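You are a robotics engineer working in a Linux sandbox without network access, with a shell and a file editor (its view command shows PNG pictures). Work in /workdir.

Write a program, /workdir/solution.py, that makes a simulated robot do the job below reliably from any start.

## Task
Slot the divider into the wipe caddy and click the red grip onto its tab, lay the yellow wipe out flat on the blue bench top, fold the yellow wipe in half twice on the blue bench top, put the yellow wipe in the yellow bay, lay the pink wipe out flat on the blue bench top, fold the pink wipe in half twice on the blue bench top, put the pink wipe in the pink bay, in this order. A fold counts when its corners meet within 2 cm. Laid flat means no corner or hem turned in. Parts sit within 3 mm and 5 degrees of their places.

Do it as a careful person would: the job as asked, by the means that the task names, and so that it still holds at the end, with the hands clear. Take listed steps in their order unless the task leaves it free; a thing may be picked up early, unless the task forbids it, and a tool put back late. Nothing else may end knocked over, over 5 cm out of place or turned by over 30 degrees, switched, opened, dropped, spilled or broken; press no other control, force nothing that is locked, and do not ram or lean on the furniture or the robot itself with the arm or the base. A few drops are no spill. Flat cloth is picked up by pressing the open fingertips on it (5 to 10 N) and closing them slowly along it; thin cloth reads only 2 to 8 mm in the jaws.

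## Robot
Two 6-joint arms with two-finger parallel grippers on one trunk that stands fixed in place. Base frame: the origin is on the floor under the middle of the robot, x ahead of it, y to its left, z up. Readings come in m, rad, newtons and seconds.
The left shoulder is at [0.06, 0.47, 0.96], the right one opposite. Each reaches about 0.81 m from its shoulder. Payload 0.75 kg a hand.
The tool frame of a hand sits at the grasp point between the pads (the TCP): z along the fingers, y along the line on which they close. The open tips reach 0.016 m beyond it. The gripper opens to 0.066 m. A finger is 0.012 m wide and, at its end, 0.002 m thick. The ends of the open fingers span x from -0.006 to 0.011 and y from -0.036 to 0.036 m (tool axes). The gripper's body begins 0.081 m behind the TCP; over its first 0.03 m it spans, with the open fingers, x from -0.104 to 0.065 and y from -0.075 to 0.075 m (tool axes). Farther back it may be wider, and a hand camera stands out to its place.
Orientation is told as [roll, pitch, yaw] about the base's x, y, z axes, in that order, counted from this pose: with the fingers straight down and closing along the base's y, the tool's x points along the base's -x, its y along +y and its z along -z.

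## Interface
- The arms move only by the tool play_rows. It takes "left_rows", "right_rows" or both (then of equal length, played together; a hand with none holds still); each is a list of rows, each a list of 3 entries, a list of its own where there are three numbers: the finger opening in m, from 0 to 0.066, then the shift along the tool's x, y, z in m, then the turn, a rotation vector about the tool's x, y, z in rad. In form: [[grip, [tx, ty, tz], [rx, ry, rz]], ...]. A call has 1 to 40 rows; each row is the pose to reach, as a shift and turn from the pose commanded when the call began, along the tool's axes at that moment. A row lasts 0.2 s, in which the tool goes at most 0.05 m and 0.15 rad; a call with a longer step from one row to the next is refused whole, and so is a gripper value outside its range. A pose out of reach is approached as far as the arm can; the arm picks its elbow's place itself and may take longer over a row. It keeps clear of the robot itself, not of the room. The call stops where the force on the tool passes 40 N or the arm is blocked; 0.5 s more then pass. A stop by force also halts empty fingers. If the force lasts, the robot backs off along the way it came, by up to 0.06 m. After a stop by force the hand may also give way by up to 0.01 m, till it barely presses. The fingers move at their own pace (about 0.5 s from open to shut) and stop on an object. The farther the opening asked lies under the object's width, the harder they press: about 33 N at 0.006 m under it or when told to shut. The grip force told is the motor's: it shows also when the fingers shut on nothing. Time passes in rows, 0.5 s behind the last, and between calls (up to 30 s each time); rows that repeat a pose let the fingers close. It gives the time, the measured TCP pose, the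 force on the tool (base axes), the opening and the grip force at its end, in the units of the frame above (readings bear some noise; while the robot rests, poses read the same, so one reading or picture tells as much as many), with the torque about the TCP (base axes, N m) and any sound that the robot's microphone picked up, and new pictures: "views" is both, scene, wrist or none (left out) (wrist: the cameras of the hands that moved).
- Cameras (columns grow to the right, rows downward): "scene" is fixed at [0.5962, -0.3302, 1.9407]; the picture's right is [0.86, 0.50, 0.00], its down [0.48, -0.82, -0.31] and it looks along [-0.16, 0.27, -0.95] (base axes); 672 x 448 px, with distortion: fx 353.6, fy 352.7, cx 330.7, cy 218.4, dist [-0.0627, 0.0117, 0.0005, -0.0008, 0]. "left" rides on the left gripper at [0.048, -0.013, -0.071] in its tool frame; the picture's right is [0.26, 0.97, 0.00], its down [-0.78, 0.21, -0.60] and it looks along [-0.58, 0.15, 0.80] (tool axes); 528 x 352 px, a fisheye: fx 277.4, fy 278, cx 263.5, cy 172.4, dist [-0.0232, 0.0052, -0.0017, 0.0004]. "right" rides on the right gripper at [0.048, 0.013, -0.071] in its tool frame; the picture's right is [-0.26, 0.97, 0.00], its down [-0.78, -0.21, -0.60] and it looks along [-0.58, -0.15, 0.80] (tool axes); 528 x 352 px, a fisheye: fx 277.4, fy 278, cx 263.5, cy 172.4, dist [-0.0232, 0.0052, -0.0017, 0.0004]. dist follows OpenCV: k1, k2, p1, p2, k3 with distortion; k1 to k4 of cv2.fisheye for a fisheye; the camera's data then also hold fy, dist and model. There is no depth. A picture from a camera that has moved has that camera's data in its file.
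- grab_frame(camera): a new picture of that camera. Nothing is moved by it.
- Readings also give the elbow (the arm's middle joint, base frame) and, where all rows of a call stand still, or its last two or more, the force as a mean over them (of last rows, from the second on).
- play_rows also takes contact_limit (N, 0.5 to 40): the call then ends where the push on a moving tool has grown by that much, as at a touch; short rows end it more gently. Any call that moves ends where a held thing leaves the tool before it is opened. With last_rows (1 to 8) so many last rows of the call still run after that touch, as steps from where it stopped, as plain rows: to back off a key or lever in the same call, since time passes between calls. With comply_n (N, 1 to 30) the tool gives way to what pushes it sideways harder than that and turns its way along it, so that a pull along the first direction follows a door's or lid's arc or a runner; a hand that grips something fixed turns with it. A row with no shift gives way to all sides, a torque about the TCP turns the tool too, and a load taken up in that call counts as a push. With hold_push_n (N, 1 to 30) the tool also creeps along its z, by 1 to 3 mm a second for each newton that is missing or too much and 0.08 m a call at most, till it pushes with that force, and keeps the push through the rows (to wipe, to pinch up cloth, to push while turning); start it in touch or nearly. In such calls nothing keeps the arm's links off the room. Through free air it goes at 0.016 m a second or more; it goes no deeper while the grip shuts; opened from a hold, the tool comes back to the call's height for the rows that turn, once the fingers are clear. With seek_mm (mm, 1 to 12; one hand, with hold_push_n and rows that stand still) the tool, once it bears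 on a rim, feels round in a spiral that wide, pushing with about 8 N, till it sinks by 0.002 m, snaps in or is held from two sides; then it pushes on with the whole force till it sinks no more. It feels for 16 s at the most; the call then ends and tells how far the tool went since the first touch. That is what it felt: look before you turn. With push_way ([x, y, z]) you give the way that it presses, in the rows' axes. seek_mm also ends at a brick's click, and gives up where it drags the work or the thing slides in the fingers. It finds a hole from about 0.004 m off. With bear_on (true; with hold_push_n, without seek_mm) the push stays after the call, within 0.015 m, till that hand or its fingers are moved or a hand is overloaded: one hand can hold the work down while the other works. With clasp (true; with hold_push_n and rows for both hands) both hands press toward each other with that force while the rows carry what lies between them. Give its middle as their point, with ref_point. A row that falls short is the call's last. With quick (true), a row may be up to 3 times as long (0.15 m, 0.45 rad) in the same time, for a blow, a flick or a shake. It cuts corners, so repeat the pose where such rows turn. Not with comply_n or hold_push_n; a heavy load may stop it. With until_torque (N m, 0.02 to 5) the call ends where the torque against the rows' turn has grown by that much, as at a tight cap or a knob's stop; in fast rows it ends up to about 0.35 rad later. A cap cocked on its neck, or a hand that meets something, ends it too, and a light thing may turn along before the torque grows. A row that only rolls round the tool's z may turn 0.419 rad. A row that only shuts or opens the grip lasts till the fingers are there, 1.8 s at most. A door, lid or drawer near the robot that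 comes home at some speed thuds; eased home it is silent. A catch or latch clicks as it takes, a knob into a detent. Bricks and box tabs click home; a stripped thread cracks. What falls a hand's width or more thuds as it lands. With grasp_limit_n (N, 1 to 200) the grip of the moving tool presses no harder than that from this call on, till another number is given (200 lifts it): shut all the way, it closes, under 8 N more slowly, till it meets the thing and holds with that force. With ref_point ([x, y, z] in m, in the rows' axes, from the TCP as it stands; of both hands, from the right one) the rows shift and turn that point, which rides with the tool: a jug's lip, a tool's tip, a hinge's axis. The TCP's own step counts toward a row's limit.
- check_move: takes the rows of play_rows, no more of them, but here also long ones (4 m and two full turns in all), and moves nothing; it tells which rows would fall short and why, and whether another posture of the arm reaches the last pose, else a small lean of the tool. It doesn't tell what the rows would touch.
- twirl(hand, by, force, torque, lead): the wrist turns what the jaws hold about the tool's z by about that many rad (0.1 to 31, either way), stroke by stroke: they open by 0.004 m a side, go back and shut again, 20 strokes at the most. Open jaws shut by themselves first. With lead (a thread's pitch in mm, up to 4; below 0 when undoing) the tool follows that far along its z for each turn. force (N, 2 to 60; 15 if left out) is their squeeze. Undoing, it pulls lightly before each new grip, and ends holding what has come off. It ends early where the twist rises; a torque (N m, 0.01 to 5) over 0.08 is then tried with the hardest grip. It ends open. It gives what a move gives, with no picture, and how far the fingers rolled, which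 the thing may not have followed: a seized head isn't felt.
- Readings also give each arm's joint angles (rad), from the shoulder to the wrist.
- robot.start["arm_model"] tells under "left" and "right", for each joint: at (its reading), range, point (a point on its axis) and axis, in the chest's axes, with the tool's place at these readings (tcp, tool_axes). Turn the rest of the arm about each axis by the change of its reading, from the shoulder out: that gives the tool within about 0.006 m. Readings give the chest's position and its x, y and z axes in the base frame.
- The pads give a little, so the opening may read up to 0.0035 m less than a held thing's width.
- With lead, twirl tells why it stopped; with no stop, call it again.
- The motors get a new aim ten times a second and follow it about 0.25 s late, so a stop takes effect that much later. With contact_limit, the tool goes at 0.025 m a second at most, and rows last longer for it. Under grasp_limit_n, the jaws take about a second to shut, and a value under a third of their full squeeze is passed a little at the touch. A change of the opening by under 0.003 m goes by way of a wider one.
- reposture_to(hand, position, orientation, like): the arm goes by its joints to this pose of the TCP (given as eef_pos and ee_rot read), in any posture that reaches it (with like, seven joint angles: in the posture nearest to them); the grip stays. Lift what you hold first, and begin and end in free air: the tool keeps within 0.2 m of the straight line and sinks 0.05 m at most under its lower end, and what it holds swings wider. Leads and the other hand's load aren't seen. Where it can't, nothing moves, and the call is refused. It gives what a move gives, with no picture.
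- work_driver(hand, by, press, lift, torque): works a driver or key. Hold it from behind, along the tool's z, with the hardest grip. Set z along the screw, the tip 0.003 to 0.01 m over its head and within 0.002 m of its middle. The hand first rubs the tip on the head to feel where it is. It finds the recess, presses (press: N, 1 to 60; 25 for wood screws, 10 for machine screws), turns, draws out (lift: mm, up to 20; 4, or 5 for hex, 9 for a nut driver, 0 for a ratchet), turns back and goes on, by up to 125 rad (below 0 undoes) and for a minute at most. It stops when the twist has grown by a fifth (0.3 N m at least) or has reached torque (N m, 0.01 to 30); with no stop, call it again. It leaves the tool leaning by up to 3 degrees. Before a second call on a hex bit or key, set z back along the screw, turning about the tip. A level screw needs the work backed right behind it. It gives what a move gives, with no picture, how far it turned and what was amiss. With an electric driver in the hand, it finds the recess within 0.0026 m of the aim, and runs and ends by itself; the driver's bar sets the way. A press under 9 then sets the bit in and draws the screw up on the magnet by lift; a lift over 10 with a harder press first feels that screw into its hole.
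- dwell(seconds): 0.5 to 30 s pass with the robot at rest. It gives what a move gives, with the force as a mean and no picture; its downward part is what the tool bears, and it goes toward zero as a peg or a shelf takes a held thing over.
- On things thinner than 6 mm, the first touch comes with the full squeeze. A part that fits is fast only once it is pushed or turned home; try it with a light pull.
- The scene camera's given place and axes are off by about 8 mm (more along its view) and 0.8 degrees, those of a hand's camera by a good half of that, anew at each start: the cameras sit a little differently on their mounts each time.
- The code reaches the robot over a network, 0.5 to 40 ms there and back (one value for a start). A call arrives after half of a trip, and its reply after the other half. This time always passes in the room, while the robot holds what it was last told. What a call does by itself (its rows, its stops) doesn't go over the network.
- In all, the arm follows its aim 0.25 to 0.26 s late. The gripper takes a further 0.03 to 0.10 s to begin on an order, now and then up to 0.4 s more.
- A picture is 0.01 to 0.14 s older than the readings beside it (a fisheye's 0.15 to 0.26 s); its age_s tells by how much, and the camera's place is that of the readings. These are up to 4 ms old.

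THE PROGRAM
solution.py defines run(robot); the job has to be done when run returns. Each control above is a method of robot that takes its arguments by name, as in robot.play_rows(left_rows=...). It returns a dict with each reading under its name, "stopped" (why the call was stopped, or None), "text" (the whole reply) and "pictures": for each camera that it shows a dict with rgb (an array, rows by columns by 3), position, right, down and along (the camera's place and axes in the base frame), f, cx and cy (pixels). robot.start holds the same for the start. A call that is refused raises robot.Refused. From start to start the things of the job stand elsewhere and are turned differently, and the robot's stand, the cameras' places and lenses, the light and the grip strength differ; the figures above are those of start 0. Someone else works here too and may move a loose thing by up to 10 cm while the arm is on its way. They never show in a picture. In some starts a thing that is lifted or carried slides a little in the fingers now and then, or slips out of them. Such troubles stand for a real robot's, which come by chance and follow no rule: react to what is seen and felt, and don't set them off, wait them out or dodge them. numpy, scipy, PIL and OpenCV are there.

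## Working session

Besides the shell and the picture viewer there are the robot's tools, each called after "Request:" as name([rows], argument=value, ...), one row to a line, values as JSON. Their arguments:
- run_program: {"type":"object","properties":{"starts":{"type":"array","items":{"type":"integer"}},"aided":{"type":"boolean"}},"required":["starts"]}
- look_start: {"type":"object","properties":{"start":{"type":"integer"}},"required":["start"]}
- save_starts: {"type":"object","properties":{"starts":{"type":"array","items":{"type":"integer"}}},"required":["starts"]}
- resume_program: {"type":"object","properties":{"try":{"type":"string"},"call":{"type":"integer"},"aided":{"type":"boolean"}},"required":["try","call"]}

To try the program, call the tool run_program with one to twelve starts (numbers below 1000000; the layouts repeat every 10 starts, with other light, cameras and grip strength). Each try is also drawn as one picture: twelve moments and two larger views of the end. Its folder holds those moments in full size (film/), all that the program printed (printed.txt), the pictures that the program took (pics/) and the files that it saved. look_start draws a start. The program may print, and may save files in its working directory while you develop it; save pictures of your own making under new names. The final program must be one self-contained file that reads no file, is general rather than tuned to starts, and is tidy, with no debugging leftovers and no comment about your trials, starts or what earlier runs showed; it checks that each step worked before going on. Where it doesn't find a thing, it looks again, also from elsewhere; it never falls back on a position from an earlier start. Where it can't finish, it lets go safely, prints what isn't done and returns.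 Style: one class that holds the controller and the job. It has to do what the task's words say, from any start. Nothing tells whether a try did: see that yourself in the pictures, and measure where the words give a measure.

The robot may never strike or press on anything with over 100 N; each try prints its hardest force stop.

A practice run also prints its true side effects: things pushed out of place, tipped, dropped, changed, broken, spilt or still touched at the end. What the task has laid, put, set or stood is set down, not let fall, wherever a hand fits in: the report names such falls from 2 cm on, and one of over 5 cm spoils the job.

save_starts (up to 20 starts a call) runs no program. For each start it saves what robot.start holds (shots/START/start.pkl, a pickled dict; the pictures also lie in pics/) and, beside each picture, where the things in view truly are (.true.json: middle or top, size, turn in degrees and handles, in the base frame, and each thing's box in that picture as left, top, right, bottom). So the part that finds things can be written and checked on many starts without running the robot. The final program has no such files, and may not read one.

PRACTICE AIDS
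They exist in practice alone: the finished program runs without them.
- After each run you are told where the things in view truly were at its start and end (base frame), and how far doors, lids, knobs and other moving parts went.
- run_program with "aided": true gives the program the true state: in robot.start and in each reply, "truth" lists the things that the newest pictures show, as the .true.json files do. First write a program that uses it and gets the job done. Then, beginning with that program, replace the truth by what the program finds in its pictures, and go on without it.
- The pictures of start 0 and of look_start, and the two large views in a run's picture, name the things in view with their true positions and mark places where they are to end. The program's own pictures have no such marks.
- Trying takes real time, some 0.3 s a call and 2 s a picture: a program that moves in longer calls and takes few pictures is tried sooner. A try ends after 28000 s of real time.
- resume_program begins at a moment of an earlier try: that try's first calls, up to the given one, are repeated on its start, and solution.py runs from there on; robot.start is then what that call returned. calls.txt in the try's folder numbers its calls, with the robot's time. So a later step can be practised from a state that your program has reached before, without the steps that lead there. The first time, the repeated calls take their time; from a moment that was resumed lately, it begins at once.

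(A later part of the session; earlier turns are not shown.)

```bash
cd /workdir; cat dev/core.py
```

```text
class WipeJob:
    """The controller of both arms, and the job."""

    def __init__(self, robot):
        self.robot = robot
        self.reply = start = robot.start
        points = {hand: np.array(start["arm_model"][hand]["point"]) for hand in HANDS}
        self.shoulder = {hand: start["chest position"] + points[hand][1] for hand in HANDS}
        chain = np.vstack([points["left"][[1, 3, 5]], start["arm_model"]["left"]["tcp"]])
        self.links = np.linalg.norm(np.diff(chain, axis=0), axis=1)
        self.offset = {hand: np.zeros(6) for hand in HANDS}
        self.lag = {hand: SAG.copy() for hand in HANDS}
        self.goal = {hand: self.read_joints(hand) for hand in HANDS}
        self.grip = {hand: OPEN for hand in HANDS}
        self.push = {hand: 0.0 for hand in HANDS}
        self.mount = {}
        for hand in HANDS:
            position, axes = self.read_pose(hand)
            place, camera = camera_of(start["pictures"][hand])
            self.mount[hand] = axes.T @ (place - position), axes.T @ camera
        self.scene_pose = camera_of(start["pictures"]["scene"])
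        self.caddy = self.bench = self.tab = self.wall = self.site = self.colour = None
        self.trays, self.homes = {}, {}
        self.snapped, self.relaid, self.facing = False, 0, 0.0

    # ------------------------------------------------------------ kinematics

    def joints(self, hand, position, axes):
        """Joint angles for a tool pose; a pose out of reach gives the nearest that is not."""
        upper, fore, tool = self.links
        wrist = position - tool * axes[:, 2] - self.shoulder[hand]
        span = min(np.linalg.norm(wrist), upper + fore - 0.003)
        slope = np.arctan2(np.hypot(wrist[0], wrist[1]), wrist[2])
        lift = slope - np.arccos((upper ** 2 + span ** 2 - fore ** 2) / (2 * upper * span))
        forearm = slope + np.arccos((fore ** 2 + span ** 2 - upper ** 2) / (2 * fore * span))
        m = (rot_z(heading(wrist)) @ rot_y(forearm)).T @ axes
        roll = wrap(np.arctan2(m[1, 2], m[0, 2]), np.pi) if abs(m[1, 2]) > 1e-9 else 0.0
        m = rot_z(-roll) @ m
        return np.array([heading(wrist), lift, forearm - lift, roll, np.arctan2(m[0, 2], m[2, 2]),
                         np.arctan2(m[1, 0], m[1, 1])])

    def forward(self, hand, q):
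        upper, fore, tool = self.links
        forearm = rot_z(q[0]) @ rot_y(q[1] + q[2])
        axes = forearm @ rot_z(q[3]) @ rot_y(q[4]) @ rot_z(q[5])
        elbow = self.shoulder[hand] + upper * (rot_z(q[0]) @ rot_y(q[1]))[:, 2]
        return elbow + fore * forearm[:, 2] + tool * axes[:, 2], axes

    def reaches(self, hand, position, axes, margin=REACH_MARGIN):
        span = np.linalg.norm(position - self.links[2] * axes[:, 2] - self.shoulder[hand])
        if not 0.14 < span < self.links[0] + self.links[1] - margin:
            return False
        q = self.joints(hand, position, axes)
        return -1.5 < q[1] < 1.33 and abs(q[3]) < min(1.45, 0.01 + 4 * abs(q[4])) and -1.7 < q[4] < 2.05 and abs(q[5]) < 2.9

    def read_pose(self, hand):
        return np.array(self.reply[hand + "_eef_pos"]), from_rpy(self.reply[hand + "_ee_rot"])

    def read_joints(self, hand):
        q = self.joints(hand, *self.read_pose(hand))
        wrist = np.array(self.reply[hand + "_joint angles"][4:]) * [-SIDE[hand], 1, -SIDE[hand]]
        return q if np.abs(q[3:] - wrist).max() < 0.01 else np.r_[q[:3], wrist]

    def pose(self, hand):
        """Where the tool truly is."""
        return self.forward(hand, self.read_joints(hand) + self.offset[hand])

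    def target(self, hand):
        """Where the tool was last sent."""
        return self.forward(hand, self.goal[hand])

    def levers(self, hand, q):
        """How fast each joint raises the tool."""
        return np.array([self.forward(hand, q + step)[0][2] - self.forward(hand, q)[0][2] for step in 1e-5 * np.eye(6)]) / 1e-5

    def command(self, hand, state):
        """The pose to command for a state: the joints' goal, their lag and a downward push."""
        goal, lag, push = state[:6], state[6:12], state[12]
        strain = -push * self.levers(hand, goal) / STIFFNESS if push else 0.0
        return self.forward(hand, goal - self.offset[hand] - lag + strain)

    def aim(self, hand):
        """The pose that the robot holds as commanded."""
        return self.command(hand, np.r_[self.goal[hand], self.lag[hand], self.push[hand]])

    def opening(self, hand):
        return self.reply[hand + "_opening"]

    def bearing(self, hand, point):
        return heading(point - self.shoulder[hand])

    def tip(self, hand):
        """Where the fingertips were last sent."""
        position, axes = self.target(hand)
        return position + TIP * axes[:, 2]

    def yaw(self, hand):
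        """The tool's turn about the upright, were it not leaning."""
        axes = self.target(hand)[1]
        tilt = np.cross(axes[:, 2], -UP)
        return heading(turn(unit(tilt) * np.arccos(np.clip(-axes[2, 2], -1, 1))) @ -axes[:, 0])

    def stance(self, hand, tip, yaw, level=False, least=0.0, tilt=np.eye(3)):
        """The most upright pose with the fingertips at a point, or None; level keeps both equally high, but for tilt."""
        toward = self.bearing(hand, tip)
        if level:
            toward = yaw + np.pi * (np.cos(yaw - toward) < 0)
        for lean in np.arange(least, 0.85 if level else 1.6, 0.02):
            axes = tilt @ attitude(yaw, lean, toward)
            if self.reaches(hand, tip - TIP * axes[:, 2], axes):
                return tip - TIP * axes[:, 2], axes
        return None

    def balls(self, hand, pose):
        """Middles and radii of balls that cover the gripper and the forearm."""
        q = self.joints(hand, *pose)
        forearm = (rot_z(q[0]) @ rot_y(q[1] + q[2]))[:, 2]
        middles = pose[0] + HAND_BALLS[:, :3] @ pose[1].T
        return np.vstack([middles, middles[-1] - np.outer([0.06, 0.12, 0.18], forearm)]), np.r_[HAND_BALLS[:, 3], [0.04] * 3]

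    def boxes(self, but=None):
        """What stands in the hands' way: x, y and heading, size and top of each."""
        trays = [(pose, TRAY_SIZE, TRAY_RIM) for shade, pose in self.trays.items() if shade != but]
        return [(np.array([PLATFORM_X - 1, 0, 0]), (2, 2), PLATFORM_Z), (self.caddy, CADDY_SIZE, CADDY_RIM),
                (self.caddy, (GRIP_SIZE[1], GRIP_SIZE[0]), GRIP_TOP)] + trays

    def clearance(self, poses, but=None):
        """How much room there is between the two arms, and between them and the things round them."""
        balls = [self.balls(hand, pose) for hand, pose in poses.items()]
        middles, radii = map(np.concatenate, zip(*balls))
        room = min(np.min(np.hypot(outside(pose, size, middles), np.maximum(middles[:, 2] - top, 0)) - radii)
                   for pose, size, top in self.boxes(but))
        if len(balls) == 2:
            (a, ra), (b, rb) = balls
            room = min(room, np.min(np.linalg.norm(a[:, None] - b, axis=2) - ra[:, None] - rb))
        return room

    # ------------------------------------------------------------ moving

    def lag_for(self, lag, motion):
        """The lag of the soft joints after they have been driven the given way."""
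        low, high = SAG - STICTION, SAG + STICTION
        return np.where(motion > 0.0007, np.clip(lag, low - 0.012, low),
                        np.where(motion < -0.0007, np.clip(lag, high, high + 0.012), lag))

    def play(self, paths, grips=None, pushes=None, hold=0, **options):
        """Runs the hands through equally long lists of joint angles. Gives why it stopped, or None.

        grips and pushes give a hand's opening and downward force, for all rows or for each."""
        count = len(next(iter(paths.values())))
        states = {}
        for hand, path in paths.items():
            openings = np.broadcast_to((grips or {}).get(hand, self.grip[hand]), count)
            forces = np.broadcast_to((pushes or {}).get(hand, 0.0), count)
            states[hand] = [np.r_[self.goal[hand], self.lag[hand], self.push[hand], self.grip[hand]]]
            for goal, force, opening in zip(path, forces, openings):
                last = states[hand][-1]
                states[hand].append(np.r_[goal, self.lag_for(last[6:12], goal - last[:6]), force, opening])
        steps = [0.0]
        for k in range(count):
            ends = [[self.command(hand, states[hand][k + i]) for i in (0, 1)] for hand in paths]
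            parts = int(max(max(np.linalg.norm(b[0] - a[0]) / 0.046, np.linalg.norm(turn_of(a[1].T @ b[1])) / 0.14)
                            for a, b in ends)) + 1
            steps += [k + (i + 1) / parts for i in range(parts)]
        steps += [count] * hold
        for first in range(0, len(steps) - 1, 40):
            part = steps[first:first + 41]
            for hand in paths:
                origin, axes = self.aim(hand)
                rows = options[hand + "_rows"] = []
                for state in between(states[hand], part[1:]):
                    position, turned = self.command(hand, state)
                    rows.append([float(state[13]), (axes.T @ (position - origin)).tolist(),
                                 turn_of(axes.T @ turned).tolist()])
            self.reply = self.robot.play_rows(**options)
            self.snapped |= "snap" in self.reply["text"]
            for hand in paths:
                self.take_up(hand, between(states[hand], np.linspace(part[0], part[-1], 200)))
            if self.reply["stopped"]:
                break
        return self.reply["stopped"]

    def take_up(self, hand, states):
        """Notes which command stands after a call that was to run through these states."""
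        stopped, state = self.reply["stopped"], states[-1]
        if stopped:
            here = self.read_pose(hand)[0]
            state = min(states, key=lambda state: np.linalg.norm(self.command(hand, state)[0] - here))
            if "row's line" not in stopped:
                state = np.r_[self.read_joints(hand) + self.offset[hand], np.zeros(7), state[13]]
        elif hand + " hand out of reach" in self.reply["text"] \
                and np.linalg.norm(self.pose(hand)[0] - self.forward(hand, state[:6])[0]) > 0.008:
            state = np.r_[self.read_joints(hand) + self.offset[hand], state[6:]]
        self.goal[hand], self.lag[hand], self.push[hand], self.grip[hand] = state[:6], state[6:12], state[12], state[13]

    def glide(self, routes, speed=0.17, **options):
        """Moves the hands together along straight lines through equally long lists of poses."""
        poses = {hand: [self.target(hand)] + list(route) for hand, route in routes.items()}
        paths = {hand: [] for hand in routes}
        for leg in range(len(next(iter(routes.values())))):
            legs = {hand: (p[leg], p[leg + 1][0] - p[leg][0], turn_of(p[leg][1].T @ p[leg + 1][1]))
                    for hand, p in poses.items()}
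            count = int(np.ceil(max(max(np.linalg.norm(shift) / (0.2 * speed), np.linalg.norm(spin) / 0.11, 1)
                                    for _, shift, spin in legs.values()) - 0.01))
            for hand, ((position, axes), shift, spin) in legs.items():
                paths[hand] += [self.joints(hand, position + shift * t, axes @ turn(spin * t))
                                for t in np.arange(1, count + 1) / count]
        return self.play(paths, **options)

    def move(self, hand, position, axes=None, grip=None, **options):
        axes = self.target(hand)[1] if axes is None else axes
        grips = None if grip is None else {hand: grip}
        return self.glide({hand: [(np.asarray(position, float), axes)]}, grips=grips, **options)

    def shift(self, hand, by, **options):
        return self.move(hand, self.target(hand)[0] + by, **options)

    def swing(self, poses, floor=None, **options):
        """Moves the hands to their poses by their joints; between its ends the way stays above floor."""
        def raised(hand, q, lowest):
            position, axes = self.forward(hand, q)
            arm = self.joints(hand, at(position, max(position[2], lowest)), axes)[:3]
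            return np.r_[arm, q[3], q[4] + (q[1:3] - arm[1:3]).sum() * np.cos(q[3]), q[5]]

        ends = {hand: (self.goal[hand], self.joints(hand, *pose)) for hand, pose in poses.items()}
        count = int(max(np.abs((b - a) / [0.06, 0.08, 0.08, 0.12, 0.12, 0.12]).max() for a, b in ends.values())) + 1
        paths = {}
        for hand, (a, b) in ends.items():
            lowest = min(self.target(hand)[0][2], poses[hand][0][2]) if floor is None else floor
            paths[hand] = [raised(hand, q, lowest) for q in np.linspace(a, b, count + 1)] + [b]
        return self.play(paths, **options)

    def carry(self, routes, speed=0.15, lean=0.0, **options):
        """Takes the fingertips together through equally long lists of (x, y, z, yaw), leaning as needed."""
        marks = {hand: np.vstack([np.r_[self.tip(hand), self.yaw(hand)], route]) for hand, route in routes.items()}
        for hand, table in marks.items():
            bearings = np.array([self.bearing(hand, mark[:3]) for mark in table])
            table[:, 3] = bearings + wrap(table[:, 3] - bearings)
        legs = np.max([np.maximum(np.linalg.norm(np.diff(table[:, :3], axis=0), axis=1) / (0.2 * speed),
                                  np.abs(np.diff(table[:, 3])) / 0.12) for table in marks.values()], 0)
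        counts = np.maximum(np.ceil(legs - 0.01), 1)
        steps = np.concatenate([k + np.arange(1, count + 1) / count for k, count in enumerate(counts)])
        paths = {}
        for hand, table in marks.items():
            poses = [self.stance(hand, mark[:3], mark[3], least=lean) for mark in between(table, np.r_[0, steps])]
            if any(pose is None for pose in poses):
                raise RuntimeError("the %s hand cannot reach" % hand)
            rest = turn_of(self.target(hand)[1] @ poses[0][1].T)
            paths[hand] = []
            for k, (position, axes) in enumerate(poses[1:]):
                eased = turn(rest * max(0, 1 - (k + 1) / 10)) @ axes
                paths[hand].append(self.joints(hand, position + TIP * (axes - eased)[:, 2], eased))
        if self.play(paths, **options):
            raise RuntimeError("the move was stopped")

    def set_grip(self, grips, rows=1, hold=0, **options):
        """Takes the fingers evenly to these openings, over so many rows."""
        return self.play({hand: [self.goal[hand]] * rows for hand in grips}, hold=hold, grips={
            hand: np.linspace(self.grip[hand], end, rows + 1)[1:] for hand, end in grips.items()},
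            pushes=dict(self.push), **options)

    def anchor(self, hand):
        """Makes the robot's command equal to the tracked one again; only in free air."""
        position, axes = self.aim(hand)
        try:
            self.reply = self.robot.reposture_to(hand=hand, position=position.tolist(), orientation=to_rpy(axes).tolist())
        except self.robot.Refused:
            self.goal[hand] = self.read_joints(hand) + self.offset[hand]

    def park(self, hands=HANDS, aside=0.0):
        """Takes the hands out of the scene camera's way."""
        poses = {hand: (self.shoulder[hand] + [0.19 - aside / 2, (0.08 + aside) * SIDE[hand], 0.08], attitude(0.4 * SIDE[hand]))
                 for hand in hands}
        poses = {hand: pose for hand, pose in poses.items() if np.linalg.norm(pose[0] - self.target(hand)[0]) > 0.02}
        if poses:
            self.swing(poses)

    # ------------------------------------------------------------ looking

    def look(self, camera):
        """A new view with the calibrated pose of its camera; a hand should have come to rest."""
        view = make_view(self.robot.grab_frame(camera=camera)["pictures"][camera])
        if camera == "scene":
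            view.place, view.axes = self.scene_pose
        else:
            view.joints = self.read_joints(camera)
            view.place, view.axes = self.camera_pose(camera, view.joints, self.offset[camera], self.mount[camera])
        return view

    def camera_pose(self, hand, q, offset, mount):
        position, axes = self.forward(hand, q + offset)
        return position + axes @ mount[0], axes @ mount[1]

    def fit_caddy(self, view, caddy):
        """The caddy's pose fitted to its edges in a view, or None where too few of them are seen."""
        for reach, scale in ((9, 3), (4, 1)):
            edges = furniture_edges(view, caddy, self.bench, reach, bench_too=False)
            if len(edges[0]) < 25:
                return None
            fit = least_squares(lambda pose: furniture_misfit(view, view.place, view.axes, pose, self.bench, edges),
                                caddy, x_scale=[1, 1, 5], loss="cauchy", f_scale=scale, max_nfev=12)
            caddy = fit.x
        log('fit_caddy', len(edges[0]), np.sum(np.abs(fit.fun) < 1), (1000 * (caddy - self.caddy)).round(1))  # dev
        return caddy if np.sum(np.abs(fit.fun) < 1) > max(20, 0.5 * len(fit.fun)) else None

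    def overview(self, known=None):
        """A scene picture with both arms out of the way, and the caddy's pose in it.

        Once wipes cover its labels, the caddy is looked for round its known pose."""
        for attempt in range(TRIES):
            self.park(aside=0.05 * attempt)
            view = self.look("scene")
            caddy = find_caddy(view)
            if known is not None:
                fitted = self.fit_caddy(view, follow_caddy(view, known, self.bench) if caddy is None else caddy)
                caddy = caddy if fitted is None else fitted
            if caddy is not None:
                return view, caddy
        raise RuntimeError("the caddy was not found")

    def survey(self):
        """Takes an overview and notes the caddy's place if it has been moved."""
        view, caddy = self.overview(self.caddy)
        if apart(caddy, self.caddy) > 0.003:
            self.caddy = caddy
        return view

    def calibration_poses(self, hand):
        """Varied poses from which a hand sees the labels and the edges of the bench."""
        if hand == "right":
            spots = [(-0.10, 0.0, 0.21, 0.0, 0.0), (-0.02, -0.08, 0.15, 1.3, 0.0), (-0.14, -0.04, 0.12, 0.3, 0.3),
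                     (-0.03, 0.08, 0.15, -1.3, 0.1), (-0.10, 0.22, 0.17, -0.7, 0.5)]
        else:
            spots = [(-0.10, 0.25, 0.21, -0.9, 0.2), (-0.13, 0.16, 0.14, -0.4, 0.5), (0.02, 0.30, 0.15, -1.7, 0.3),
                     (-0.12, 0.42, 0.24, -1.1, 0.0)]
        for x, y, height, yaw, lean in spots:
            position = placed(self.caddy, [x, y, BENCH_Z + height])
            for more in np.arange(0, 0.8, 0.05):
                axes = attitude(self.caddy[2] + yaw, lean + more, self.bearing(hand, position))
                if self.reaches(hand, position, axes, 0.02):
                    yield position, axes
                    break

    def calibrate(self):
        """Fits the joint offsets, the cameras' mounts and the furniture's place to pictures of it.

        Gives whether the caddy has stood still meanwhile."""
        scene, self.caddy = self.overview()
        self.bench = find_bench(scene)
        first = dict(self.mount), self.scene_pose, np.r_[self.caddy, self.bench]
        arm_spread = [0.03, 0.012, 0.012, 0.08, 0.04, 0.06] + [0.004] * 3 + [0.008] * 3
        spread = np.array(arm_spread * 2 + [0.008] * 3 + [0.012] * 3 + [0.05] * 6)
        shots = [("scene", scene)]

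        def unpack(x):
            arms = {hand: (part[:6], (first[0][hand][0] + part[6:9], turn(part[9:]) @ first[0][hand][1]))
                    for hand, part in zip(HANDS, (x[:12], x[12:24]))}
            return arms, (first[1][0] + x[24:27], turn(x[27:30]) @ first[1][1]), first[2] + x[30:]

        def misfit(x, scale):
            arms, scene_pose, furniture = unpack(x)
            errors = []
            for camera, view in shots:
                pose = scene_pose if camera == "scene" else self.camera_pose(camera, view.joints, *arms[camera])
                errors.append(furniture_misfit(view, *pose, furniture[:3], furniture[3:], view.edges)
                              * (3 if camera == "scene" else 1))
                if camera != "scene":
                    (place, axes), (seen, points, alongs) = arms[camera][1], view.fingers
                    errors.append(line_misfit(view, place, seen @ axes.T, points, alongs))
            errors = np.concatenate(errors) / scale
            return np.r_[0.3 * np.sign(errors) * np.sqrt(np.log1p(errors ** 2)), x / spread]

        def refit(x, views, rounds):
            for reach, scale in rounds:
                for camera, view in views:
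                    view.edges = furniture_edges(view, self.caddy, self.bench, reach)
                    if camera != "scene":
                        view.fingers = finger_edges(view, self.mount[camera], 18 if reach > 10 else reach)
                x = least_squares(misfit, x, args=(scale,), x_scale=spread, max_nfev=6).x
                arms, self.scene_pose, furniture = unpack(x)
                self.caddy, self.bench = furniture[:3], furniture[3:]
                for hand in HANDS:
                    self.goal[hand] = self.goal[hand] + arms[hand][0] - self.offset[hand]
                    self.offset[hand], self.mount[hand] = arms[hand]
                for camera, view in shots:
                    view.place, view.axes = self.scene_pose if camera == "scene" \
                        else self.camera_pose(camera, view.joints, *arms[camera])
            return x

        x = refit(np.zeros(36), shots, ((6, 6), (3, 2)))
        for hand in HANDS[::-1]:
            for pose in self.calibration_poses(hand):
                self.swing({hand: pose}, hold=2)
                view = self.look(hand)
                view.axes = view.axes @ best_turn(view, self.caddy, self.bench)
                shots.append((hand, view))
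                x = refit(x, shots[-1:], ((14, 4), (5, 1.5)))
            self.park([hand])
        refit(x, shots, ((5, 1.5), (3, 1.0)))
        return apart(find_caddy(scene), self.overview()[1]) < 0.006
```

```bash
cd /workdir; cat dev/cloth.py dev/job.py
```

```text
    # ------------------------------------------------------------ holding a wipe

    def wipe_mask(self, view, z=BENCH_Z + WIPE_THICKNESS):
        """Where the wipe covers the level map, or None."""
        label = placed(self.caddy, rectangle([LABEL_X[self.colour], 0, 0], *np.add(LABEL_SIZE, 0.03)))
        mask = to_map(view, getattr(view, self.colour), z) & map_polygon(outline_of(self.bench, np.add(BENCH_SIZE, 0.1)))
        found = [blob for blob in blobs(shrunk(grown(mask, 1), 1), 800) if np.sum(blob & ~map_polygon(label)) > 400]
        return ndimage.binary_fill_holes(found[0]) if found else None

    def wipe_shape(self):
        """The four-sided figure that the wipe makes on the bench, seen with both arms away; or None."""
        self.park()
        mask = self.wipe_mask(self.look("scene"))
        quad = None if mask is None else quad_of(mask)
        report(self, quad)  # dev
        return quad

    def holds(self, *hands):
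        return all(self.grip[hand] == 0 and self.opening(hand) > 0.001 for hand in hands)

    def sight_corner(self, hand, corner, ahead, aside):
        """Where a hand's camera sees the corner that is expected at a point.

        The wipe ends there toward the two directions ahead and aside."""
        def border(start, along, across, offsets):
            steps = np.arange(-0.04, 0.04, 0.0005)
            pixels = project(view, start + offsets[:, None, None] * across + steps[:, None] * along)
            cloth, bare = (sample(mask, pixels) > 0.5 for mask in (getattr(view, self.colour), view.blue))
            ends = cloth[:, :-7] & ~cloth[:, 1:-6] & bare[:, 7:]
            found = [steps[np.flatnonzero(line)[-1]] for line in ends if line.any()]
            return np.median(found) if len(found) > 2 else None

        view, corner = self.look(hand), at(corner, BENCH_Z + WIPE_THICKNESS)
        beyond = border(corner, ahead, aside, np.arange(-0.045, -0.014, 0.003))
        if beyond is None:
            raise RuntimeError("the wipe's corner is not where it was")
        beside = border(corner + beyond * ahead, aside, ahead, np.arange(-0.026, -0.007, 0.002))
        seen = corner + beyond * ahead + (beside or 0.0) * aside
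        log('corner', hand, round(1000 * beyond), beside and round(1000 * beside), 'truth', nearest(self, seen))  # dev
        return seen

    def pinch_pose(self, hand, point, out, yaw, style, lean=0.0):
        """The pose with one fingertip on the wipe, inset from a point of its border, and one on the bench; or None."""
        inset, gap, step = style
        middle = at(point, BENCH_Z + step / 2 - 0.0006) + (gap - inset) / 2 * way(out)
        pose = self.stance(hand, middle, yaw, True, lean, turn(step / (inset + gap) * way(out + np.pi / 2)))
        return pose and (pose[0] - pose[1] @ PAD_MIDDLE * [1, 1, 0], pose[1])

    def hover(self, poses, height=0.045, grip=OPEN):
        """Brings the hands over their poses, ready to look."""
        if any(pose is None for pose in poses.values()):
            raise RuntimeError("the wipe is out of reach")
        self.swing({hand: (position + height * UP, axes) for hand, (position, axes) in poses.items()},
                   grips=dict.fromkeys(poses, grip), floor=GRIP_TOP + 0.04)
        for hand in poses:
            self.anchor(hand)

    def pinch(self, poses, width, outs=None, push=PINCH_PUSH):
        """Presses the open fingertips on the wipe, closes them slowly and lifts a little.

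        With outs, only the finger that stands toward that heading moves."""
        if any(pose is None for pose in poses.values()):
            raise RuntimeError("the wipe is out of reach")
        self.glide({hand: [(position + 0.03 * UP, axes), (position, axes)] for hand, (position, axes) in poses.items()},
                   grips=dict.fromkeys(poses, width), pushes=dict.fromkeys(poses, 2.0), speed=0.06, hold=1)
        high = {hand: self.pose(hand)[0][2] - poses[hand][0][2] for hand in poses}
        log('down', {h: ((1000 * (self.pose(h)[0] - poses[h][0])).round(1).tolist(), np.arccos(-poses[h][1][2, 2]).round(2)) for h in poses})  # dev
        if max(high.values()) > 0.016:
            raise RuntimeError("the fingers have met something")
        pushes = {hand: push - high[hand] / np.sum(self.levers(hand, self.goal[hand]) ** 2 / STIFFNESS) for hand in poses}
        self.play({hand: [self.goal[hand]] for hand in poses}, pushes=pushes, hold=1)
        steps = np.linspace(0, 1, round(width / 0.006) + 1)[1:]
        slides = {hand: width / 2 * way(outs[hand]) if outs else 0.0 for hand in poses}
        while len(steps):
            stopped = self.play({hand: [self.joints(hand, position - t * slides[hand], axes) for t in steps]
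                                 for hand, (position, axes) in poses.items()},
                                grips=dict.fromkeys(poses, width * (1 - steps)), pushes=pushes, hold=1)
            steps = steps[1:][width * (1 - steps[1:]) < max(map(self.opening, poses))] if stopped else []
        self.glide({hand: [(position - 1.2 * slides[hand] + 0.015 * UP, axes)] for hand, (position, axes) in poses.items()},
                   speed=0.06, hold=1)
        log('pinched', [self.opening(h) for h in poses])  # dev
        self.check_hold(*poses)

    def check_hold(self, *hands):
        if not self.holds(*hands):
            raise RuntimeError("the wipe is not in the fingers")

    def leaning(self, hand, tip, axes):
        """The pose with the fingertips at a point, leaning from these axes no more than the arm's reach needs."""
        for lean in np.arange(0, 1.0, 0.02):
            leant = turn(lean * way(self.bearing(hand, tip) - np.pi / 2)) @ axes
            if self.reaches(hand, tip - TIP * leant[:, 2], leant, 0.01):
                return tip - TIP * leant[:, 2], leant
        raise RuntimeError("the %s hand cannot reach" % hand)

    def lead(self, routes, axes, speed=0.1, **options):
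        """Takes the wipe through equally long lists of points for the fingertips, each tool with its axes."""
        if self.glide({hand: [self.leaning(hand, tip, axes[hand]) for tip in route] for hand, route in routes.items()},
                      speed=speed, **options):
            raise RuntimeError("the move was stopped")
        self.check_hold(*routes)

    def let_go(self, outs, width=0.04, stroke=0.024):
        """Opens the fingers away from what they hold and lifts them so that it tips over toward these headings."""
        tips, axes = {hand: self.tip(hand) for hand in outs}, {hand: self.target(hand)[1] for hand in outs}
        steps = np.linspace(0, 1, 4)[1:]
        self.play({hand: [self.joints(hand, *self.leaning(hand, tips[hand] + t * width / 2 * way(outs[hand]), axes[hand]))
                          for t in steps] for hand in outs}, grips=dict.fromkeys(outs, 0.003 + width * steps), hold=1)
        self.glide({hand: [self.leaning(hand, tips[hand] + (width / 2 + ahead) * way(outs[hand]) + up * UP, axes[hand])
                           for ahead, up in ((0.004, 0.008), (stroke, 0.012), (stroke, 0.09))] for hand in outs}, speed=0.06)

    def rise(self, *hands, by=0.0):
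        self.glide({hand: [self.leaning(hand, self.tip(hand) + by + 0.07 * UP, self.target(hand)[1])] for hand in hands}, speed=0.1)

    def put_down(self):
        """Lowers the wipe onto the free part of the bench, if a hand still has it, and takes both hands away."""
        for hand in sorted(HANDS, key=self.holds):
            self.release(hand)

    def release(self, hand):
        tip = self.tip(hand)
        if self.holds(hand) and not self.holds(OTHER[hand]) and tip[2] > BENCH_Z + 0.045:
            far, near = (self.site + [x, 0.05 * SIDE[hand], 0] for x in (0.23, 0.03))
            with suppress(RuntimeError):
                self.carry({hand: [np.r_[at(point, z), self.bearing(hand, far)] for point, z in (
                    (tip, max(tip[2], BENCH_Z + 0.3)), (far, BENCH_Z + 0.34), (near, BENCH_Z + 0.03))]})
        self.set_grip({hand: max(0.03, self.grip[hand])}, rows=2)
        self.move(hand, *self.leaning(hand, at(self.tip(hand), max(self.tip(hand)[2] + 0.03, GRIP_TOP + 0.04)), self.target(hand)[1]))
        self.park([hand])

    # ------------------------------------------------------------ the job

    def lies_in_bay(self, pack):
        bay = np.r_[placed(self.caddy, [BAY_X[self.colour], 0, 0])[:2], self.caddy[2]]
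        return measures(pack, WIPE / 2, WIPE / 2) and outside(bay, BAY_SIZE, pack.corners).max() == 0

    def put_away(self):
        """Lays the wipe out, folds it twice and stows it, looking at it after each step.

        A step that has changed nothing is repeated. Where the wipe has come out wrong, it is laid out anew."""
        steps = [(self.lay_out, self.lies_flat),
                 (self.fold_over, lambda strip: measures(strip, WIPE / 2, WIPE)),
                 (self.turn_strip, lambda strip: measures(strip, WIPE, WIPE / 2)),
                 (self.fold_again, lambda pack: measures(pack, WIPE / 2, WIPE / 2)),
                 (self.turn_pack, self.lies_ready),
                 (self.stow, self.lies_in_bay)]
        done, quad, self.relaid = 0, self.wipe_shape(), 0
        for _ in range(ROUNDS):
            step, has_worked = steps[done]
            log('STEP', self.colour, step.__name__)  # dev
            try:
                step(quad)
            except RuntimeError as trouble:
                log('TROUBLE', trouble)  # dev
                self.put_down()
            quad = self.wipe_shape()
            if has_worked(quad):
                done += 1
            elif done and not steps[done - 1][1](quad):
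                done = self.relaid = 0
            if done == len(steps):
                return
        raise RuntimeError("the %s wipe does not lie folded in its bay" % self.colour)
```

```bash
cd /workdir; cat dev/spread.py
```

```text
    # ------------------------------------------------------------ spreading a wipe

    def grab(self, inset, away=None):
        """Pinches the wipe where it reaches farthest from a point, or from its middle. Gives the hand that has it."""
        mask = self.wipe_mask(self.survey(), BENCH_Z + 0.008)
        if mask is None:
            raise RuntimeError("the %s wipe was not found" % self.colour)
        points = map_points(np.argwhere(mask), BENCH_Z + 0.002)
        room = cv2.distanceTransform(np.uint8(mask), cv2.DIST_L2, 5)[mask] * CELL
        away = points.mean(0) if away is None else at(away, points[0, 2])
        points = points[np.argsort(-np.linalg.norm(points - away, axis=1) - 4 * np.minimum(room, inset))]
        rims = [outline(outline_of(pose, size), 0.005)[0] for pose, size, _ in self.boxes()[1:]]
        rims = KDTree(np.vstack(rims + [placed(self.caddy, np.outer(np.linspace(-0.1, 0.1, 41), [0, 1, 0]))])[:, :2])
        for hand in HANDS:
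            spots = points[(points[:, 1] > self.wall) | (hand == "right")]
            while len(spots):
                for skew in (0.0, 0.4, -0.4, 0.8, -0.8):
                    bearing = self.bearing(hand, spots[0])
                    yaw = bearing + wrap(heading(spots[0] - away) + skew - bearing, np.pi)
                    fingers = spots[0] + np.outer([-0.028, 0, 0.028], way(yaw + np.pi / 2))
                    pose = rims.query(fingers[:, :2])[0].min() > 0.019 and self.stance(hand, spots[0], yaw, True)
                    if pose:
                        log('grab', hand, (1000 * spots[0]).round(), skew, np.arccos(-pose[1][2, 2]).round(2), nearest(self, spots[0]))  # dev
                        self.hover({hand: pose}, 0.08)
                        self.look(hand)  # dev
                        self.pinch({hand: pose}, 0.05)
                        return hand
                spots = spots[np.linalg.norm(spots - spots[0], axis=1) > 0.006]
        raise RuntimeError("the %s wipe is out of reach" % self.colour)

    def catch_poses(self, corners):
        """For each hand the best pose to pinch its corner, with the heading of the finger that moves; or None.

        A corner is given by its point and the heading in which it points."""
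        poses, outs = {hand: self.target(hand) for hand in HANDS}, {}
        for hand, (corner, out) in corners.items():
            options = []
            for skew, side in product(np.linspace(-0.9, 0.9, 13), (-1, 1)):
                yaw = out + skew + side * np.pi / 2
                border = corner + 0.014 * (np.sqrt(0.5) / np.cos(np.pi / 4 - abs(skew)) * way(out + skew) - way(out))
                pose = self.pinch_pose(hand, border, out + skew, yaw, HEM)
                if pose is not None:
                    room = min(self.clearance({**poses, hand: (pose[0] + lift * UP, pose[1])}) for lift in (0, 0.05))
                    cost = abs(wrap(yaw - self.bearing(hand, corner))) + 6 * abs(skew) + 80 * max(0.04 - room, 0)
                    options += [(cost, pose, out + skew)] * int(room > 0.005)
            if not options:
                return None
            _, poses[hand], outs[hand] = min(options, key=lambda option: option[0])
        return {hand: poses[hand] for hand in corners}, outs

    def sight_tip(self, hand, corner, out):
        """Where a hand's camera sees the tip that is expected at a point and points toward out."""
        view = self.look(hand)
        points = map_points(np.argwhere(to_map(view, getattr(view, self.colour), BENCH_Z + WIPE_THICKNESS)))
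        points = points[np.linalg.norm(points - at(corner, BENCH_Z), axis=1) < 0.03]
        ahead = (points - corner) @ way(out)
        if len(points) < 15 or ahead.max() > 0.026:
            raise RuntimeError("the wipe's corner is not where it was")
        seen = points[ahead > ahead.max() - 0.003].mean(0) + 0.002 * way(out)
        log('catch', hand, 'scene->wrist', (1000 * (seen - corner)[:2]).round(0), 'out %.2f' % out, 'truth', nearest(self, seen))  # dev
        return seen, out

    def catch(self, corners):
        """Pinches a corner with each of the hands. Gives the headings of the fingers that moved."""
        def plan(corners):
            found = self.catch_poses(corners)
            if found is None:
                raise RuntimeError("the wipe's corner is out of reach")
            return found

        self.hover(plan(corners)[0])
        poses, outs = plan({hand: self.sight_tip(hand, *corner) for hand, corner in corners.items()})
        self.pinch(poses, HEM[0] + HEM[1], outs)
        return outs

    def catch_tip(self, hand, held):
        """Pinches the tip of the wipe's outline that lies farthest from the held points."""
        def distance(tip):
            return min(np.linalg.norm((tip.point - point)[:2]) for point in held)

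        mask = self.wipe_mask(self.look("scene"))
        tips = [] if mask is None else [tip for tip in tips_of(mask) if distance(tip) > 0.1]
        for tip in sorted(tips, key=lambda tip: 0.03 * abs(tip.angle - np.pi / 2) - distance(tip)):
            if self.catch_poses({hand: (tip.point, tip.out)}):
                return self.catch({hand: (tip.point, tip.out)})
        raise RuntimeError("no corner of the wipe shows")

    def hang_length(self):
        """Lifts the wipe with the left hand. Gives how far it hangs down, as the right hand's camera sees it."""
        top = at(self.site + [0.05, 0.14, 0], BENCH_Z + 0.47)
        self.carry({"left": [np.r_[at(self.tip("left"), BENCH_Z + 0.15), self.yaw("left")],
                             np.r_[at((self.tip("left") + top) / 2, top[2] - 0.07), self.yaw("left")],
                             np.r_[top, self.bearing("left", top)]]}, speed=0.2)
        self.check_hold("left")
        axes = attitude(self.bearing("right", top), 1.1)
        self.swing({"right": (top - 0.26 * UP + axes @ [0.05, 0, -0.24], axes)}, grips={"right": OPEN}, hold=2)
        view = self.look("right")
        self.park(["right"])
        found = blobs(getattr(view, self.colour), 1500)
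        if not found:
            raise RuntimeError("the wipe does not hang from the hand")
        seen = rays(view, np.argwhere(found[0])[:, ::-1])
        ahead = unit((top - view.place) * [1, 1, 0])
        lowest = view.place[2] + np.percentile(seen[:, 2] / (seen @ ahead), 0.05) * ((top - view.place) @ ahead)
        log('length %.3f' % (top[2] - lowest), rel(self, 'left', truth(self)))  # dev
        return np.clip(top[2] - lowest, 0.15, 1.42 * WIPE)

    def trail_by_one(self, length, drop):
        """Draws what hangs from the left hand out across the bench, so that its lowest corner trails."""
        route = [np.r_[self.site + [0.09, along - 0.11, length + rise], -np.pi / 2]
                 for along, rise in ((-0.02, 0.04), (0, 0.015), (0.12, -0.03), (0.09 + drop, -drop))]
        self.carry({"left": route[:1]}, lean=0.6, hold=3)
        self.carry({"left": route[1:]}, lean=0.6, speed=0.12)
        self.check_hold("left")

    def pair_marks(self, middle, span):
        """The fingertips and yaws of the two hands when they stand side by side."""
        return {hand: np.r_[middle + [0, SIDE[hand] * span / 2, 0], self.yaw(hand)] for hand in HANDS}

    def stretch(self, span, outs=None):
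        """Lifts the wipe with both hands, turns it across the bench and pulls from a span until it is taut. Gives the span.

        With outs, the headings in which two corners of one edge point, the hands turn so that neither is twisted."""
        tips = {hand: self.tip(hand) for hand in HANDS}
        line, centre = tips["left"] - tips["right"], (tips["left"] + tips["right"]) / 2
        top, spin = self.site + [0.13, 0, 0.32], wrap(np.pi / 2 - heading(line))
        routes = {}
        for hand, side in SIDE.items():
            bearing = self.bearing(hand, top)
            first = wrap(self.yaw(hand) - bearing)
            if outs:
                out = outs[hand] + spin
                last = np.clip(first + spin + wrap(side * np.pi * (0.75 if np.cos(out) < 0 else -0.25) - out), -2.2, 2.2)
            else:
                last = -bearing
            routes[hand] = [np.r_[at(centre + t * (top - centre), centre[2] + np.sqrt(t) * (top - centre)[2])
                                  + side * span / 2 * way(heading(line) + t * spin), bearing + first + t * (last - first)]
                            for t in np.linspace(0, 1, 7)[1:]]
        self.carry(routes, lean=0.2)
        while True:
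            span += 0.012
            self.carry({hand: [mark] for hand, mark in self.pair_marks(top, span).items()}, lean=0.2)
            self.check_hold(*HANDS)
            left, right = (position + TIP * axes[:, 2] for position, axes in map(self.pose, HANDS))
            reached = np.linalg.norm(left - right)
            if reached < span - 0.011 or span > 1.45 * WIPE:
                log('span %.3f reached %.4f' % (span, reached), [self.opening(h) for h in HANDS], 'yaws', [round(self.yaw(h), 2) for h in HANDS], (1000 * (truth(self, 'scene') - top)).round().astype(int).tolist())  # dev
                return reached

    def trail_by_both(self, span, longest, shortest, rest):
        """Lays out what hangs between the hands by drawing it toward the robot; they end at the height rest."""
        start = shortest + 0.05 + 2 * (longest - shortest)
        while any(self.stance(hand, mark[:3], mark[3]) is None
                  for hand, mark in self.pair_marks(self.site + [0.035 + start, 0, longest + 0.03], span).items()):
            start -= 0.01
            if start < 0.2:
                raise RuntimeError("the hands cannot reach")
        run = [(start + 0.01, longest + 0.03), (start, longest), (min(shortest - 0.01, start - 0.04), shortest - 0.025),
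               (0.04, max(rest, 0.045)), (0.008, max(rest, 0.03)), (0.0, rest)]
        marks = [self.pair_marks(self.site + [0.018 + out, 0, height], span) for out, height in run]
        self.carry({hand: [marks[0][hand]] for hand in HANDS}, hold=4)
        log('lay from %.2f' % start, (1000 * (truth(self, 'scene') - (self.tip('left') + self.tip('right')) / 2)).round().astype(int).tolist())  # dev
        self.carry({hand: [mark[hand] for mark in marks[1:]] for hand in HANDS}, speed=0.11, hold=1)
        self.check_hold(*HANDS)

    def find_edge(self, inset):
        """From any heap, gets the two ends of one of the wipe's edges into the hands. Gives their span.

        The lowest point of a hanging wipe is a corner. Held by two opposite corners, it lies down as a triangle."""
        away = None
        for attempt in range(TRIES):
            if self.grab(inset, away) == "right":
                self.release("right")
                continue
            length = self.hang_length()
            if length > 0.3 - 0.03 * attempt:
                break
            self.trail_by_one(length, length - 0.04)
            away = self.tip("left")
            self.release("left")
        else:
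            raise RuntimeError("the wipe does not hang out")
        self.trail_by_one(length, min(length - 0.07, 0.22))
        self.catch_tip("right", [self.tip("left")])
        span = self.stretch(max(length - 0.08, 0.19))
        for _ in range(2):
            self.trail_by_both(span - 0.012, 0.26, 0.19, 0.06)
            held = [self.tip(hand) for hand in HANDS]
            self.set_grip({"left": 0.035}, rows=2)
            self.shift("left", 0.06 * UP)
            self.park(["left"])
            span = self.stretch(0.21, {"right": -np.pi / 2, **self.catch_tip("left", held)})
            if span < 0.3:
                break
        return span

    def sound_edges(self, quad):
        """The hems in a wipe's outline, each as a corner for either hand. Those that hung free when it was laid come first."""
        edges = sorted(edges_of(quad.mask), key=lambda edge: edge.flaw - 0.02 * np.cos(edge.facing)) if quad else []
        log('edges', [(round(wrap(e.facing), 1), round(e.flaw, 3)) for e in edges])  # dev
        return [{hand: (tip.point, tip.out) for hand, tip in zip(("right", "left"), edge.ends[::1 if np.cos(edge.facing) > 0.3 else -1])}
                for edge in edges]

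    def take_edge(self, quad):
        """Takes the two corners of the soundest hem that the hands can reach. Gives their span, or None if there is none."""
        edges = self.sound_edges(quad)
        if edges and not self.catch_poses(edges[0]) and edges[0]["right"][0][0] > self.site[0] + 0.8 * WIPE:
            middle = quad.corners.mean(0)[1]
            self.slide({hand: [self.stance(hand, np.array([NEAREST + x, middle + 0.095 * SIDE[hand], BENCH_Z + 0.001]), 0.0)
                               for x in (0.075, 0.015)] for hand in HANDS}, 0.0)
            edges = self.sound_edges(self.wipe_shape())
        for corners in filter(self.catch_poses, edges):
            span = np.linalg.norm(corners["left"][0] - corners["right"][0])
            return self.stretch(min(span - 0.04, 0.23), self.catch(corners))
        return None

    def lies_flat(self, quad):
        """Whether the wipe is a full square, with no corner or hem turned in, where both hands can fold it."""
        return quad is not None and np.abs(quad.sides - WIPE).max() < 0.015 and quad.gaps.max() < 0.0105 \
            and quad.bends.max() < 0.007 and np.abs(quad.corners[[0, 3], 0] - self.site[0] - 0.015).max() < 0.035 \
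            and abs(quad.corners[:, 1].mean() - self.site[1]) < 0.03

    def lay_out(self, quad):
        """Hangs the wipe from the two ends of one edge and lays it out on the bench."""
        self.relaid += 1
        span = self.take_edge(quad) if self.relaid % 4 else None
        log('RELAY' if span else 'SCRATCH')  # dev
        self.trail_by_both((span or self.find_edge(0.015 + 0.005 * ((self.relaid - 1) % 3))) - 0.005, 0.29, 0.275, 0.005)
        self.let_go({hand: SIDE[hand] * 0.75 * np.pi for hand in HANDS}, 0.02, 0.018)
```

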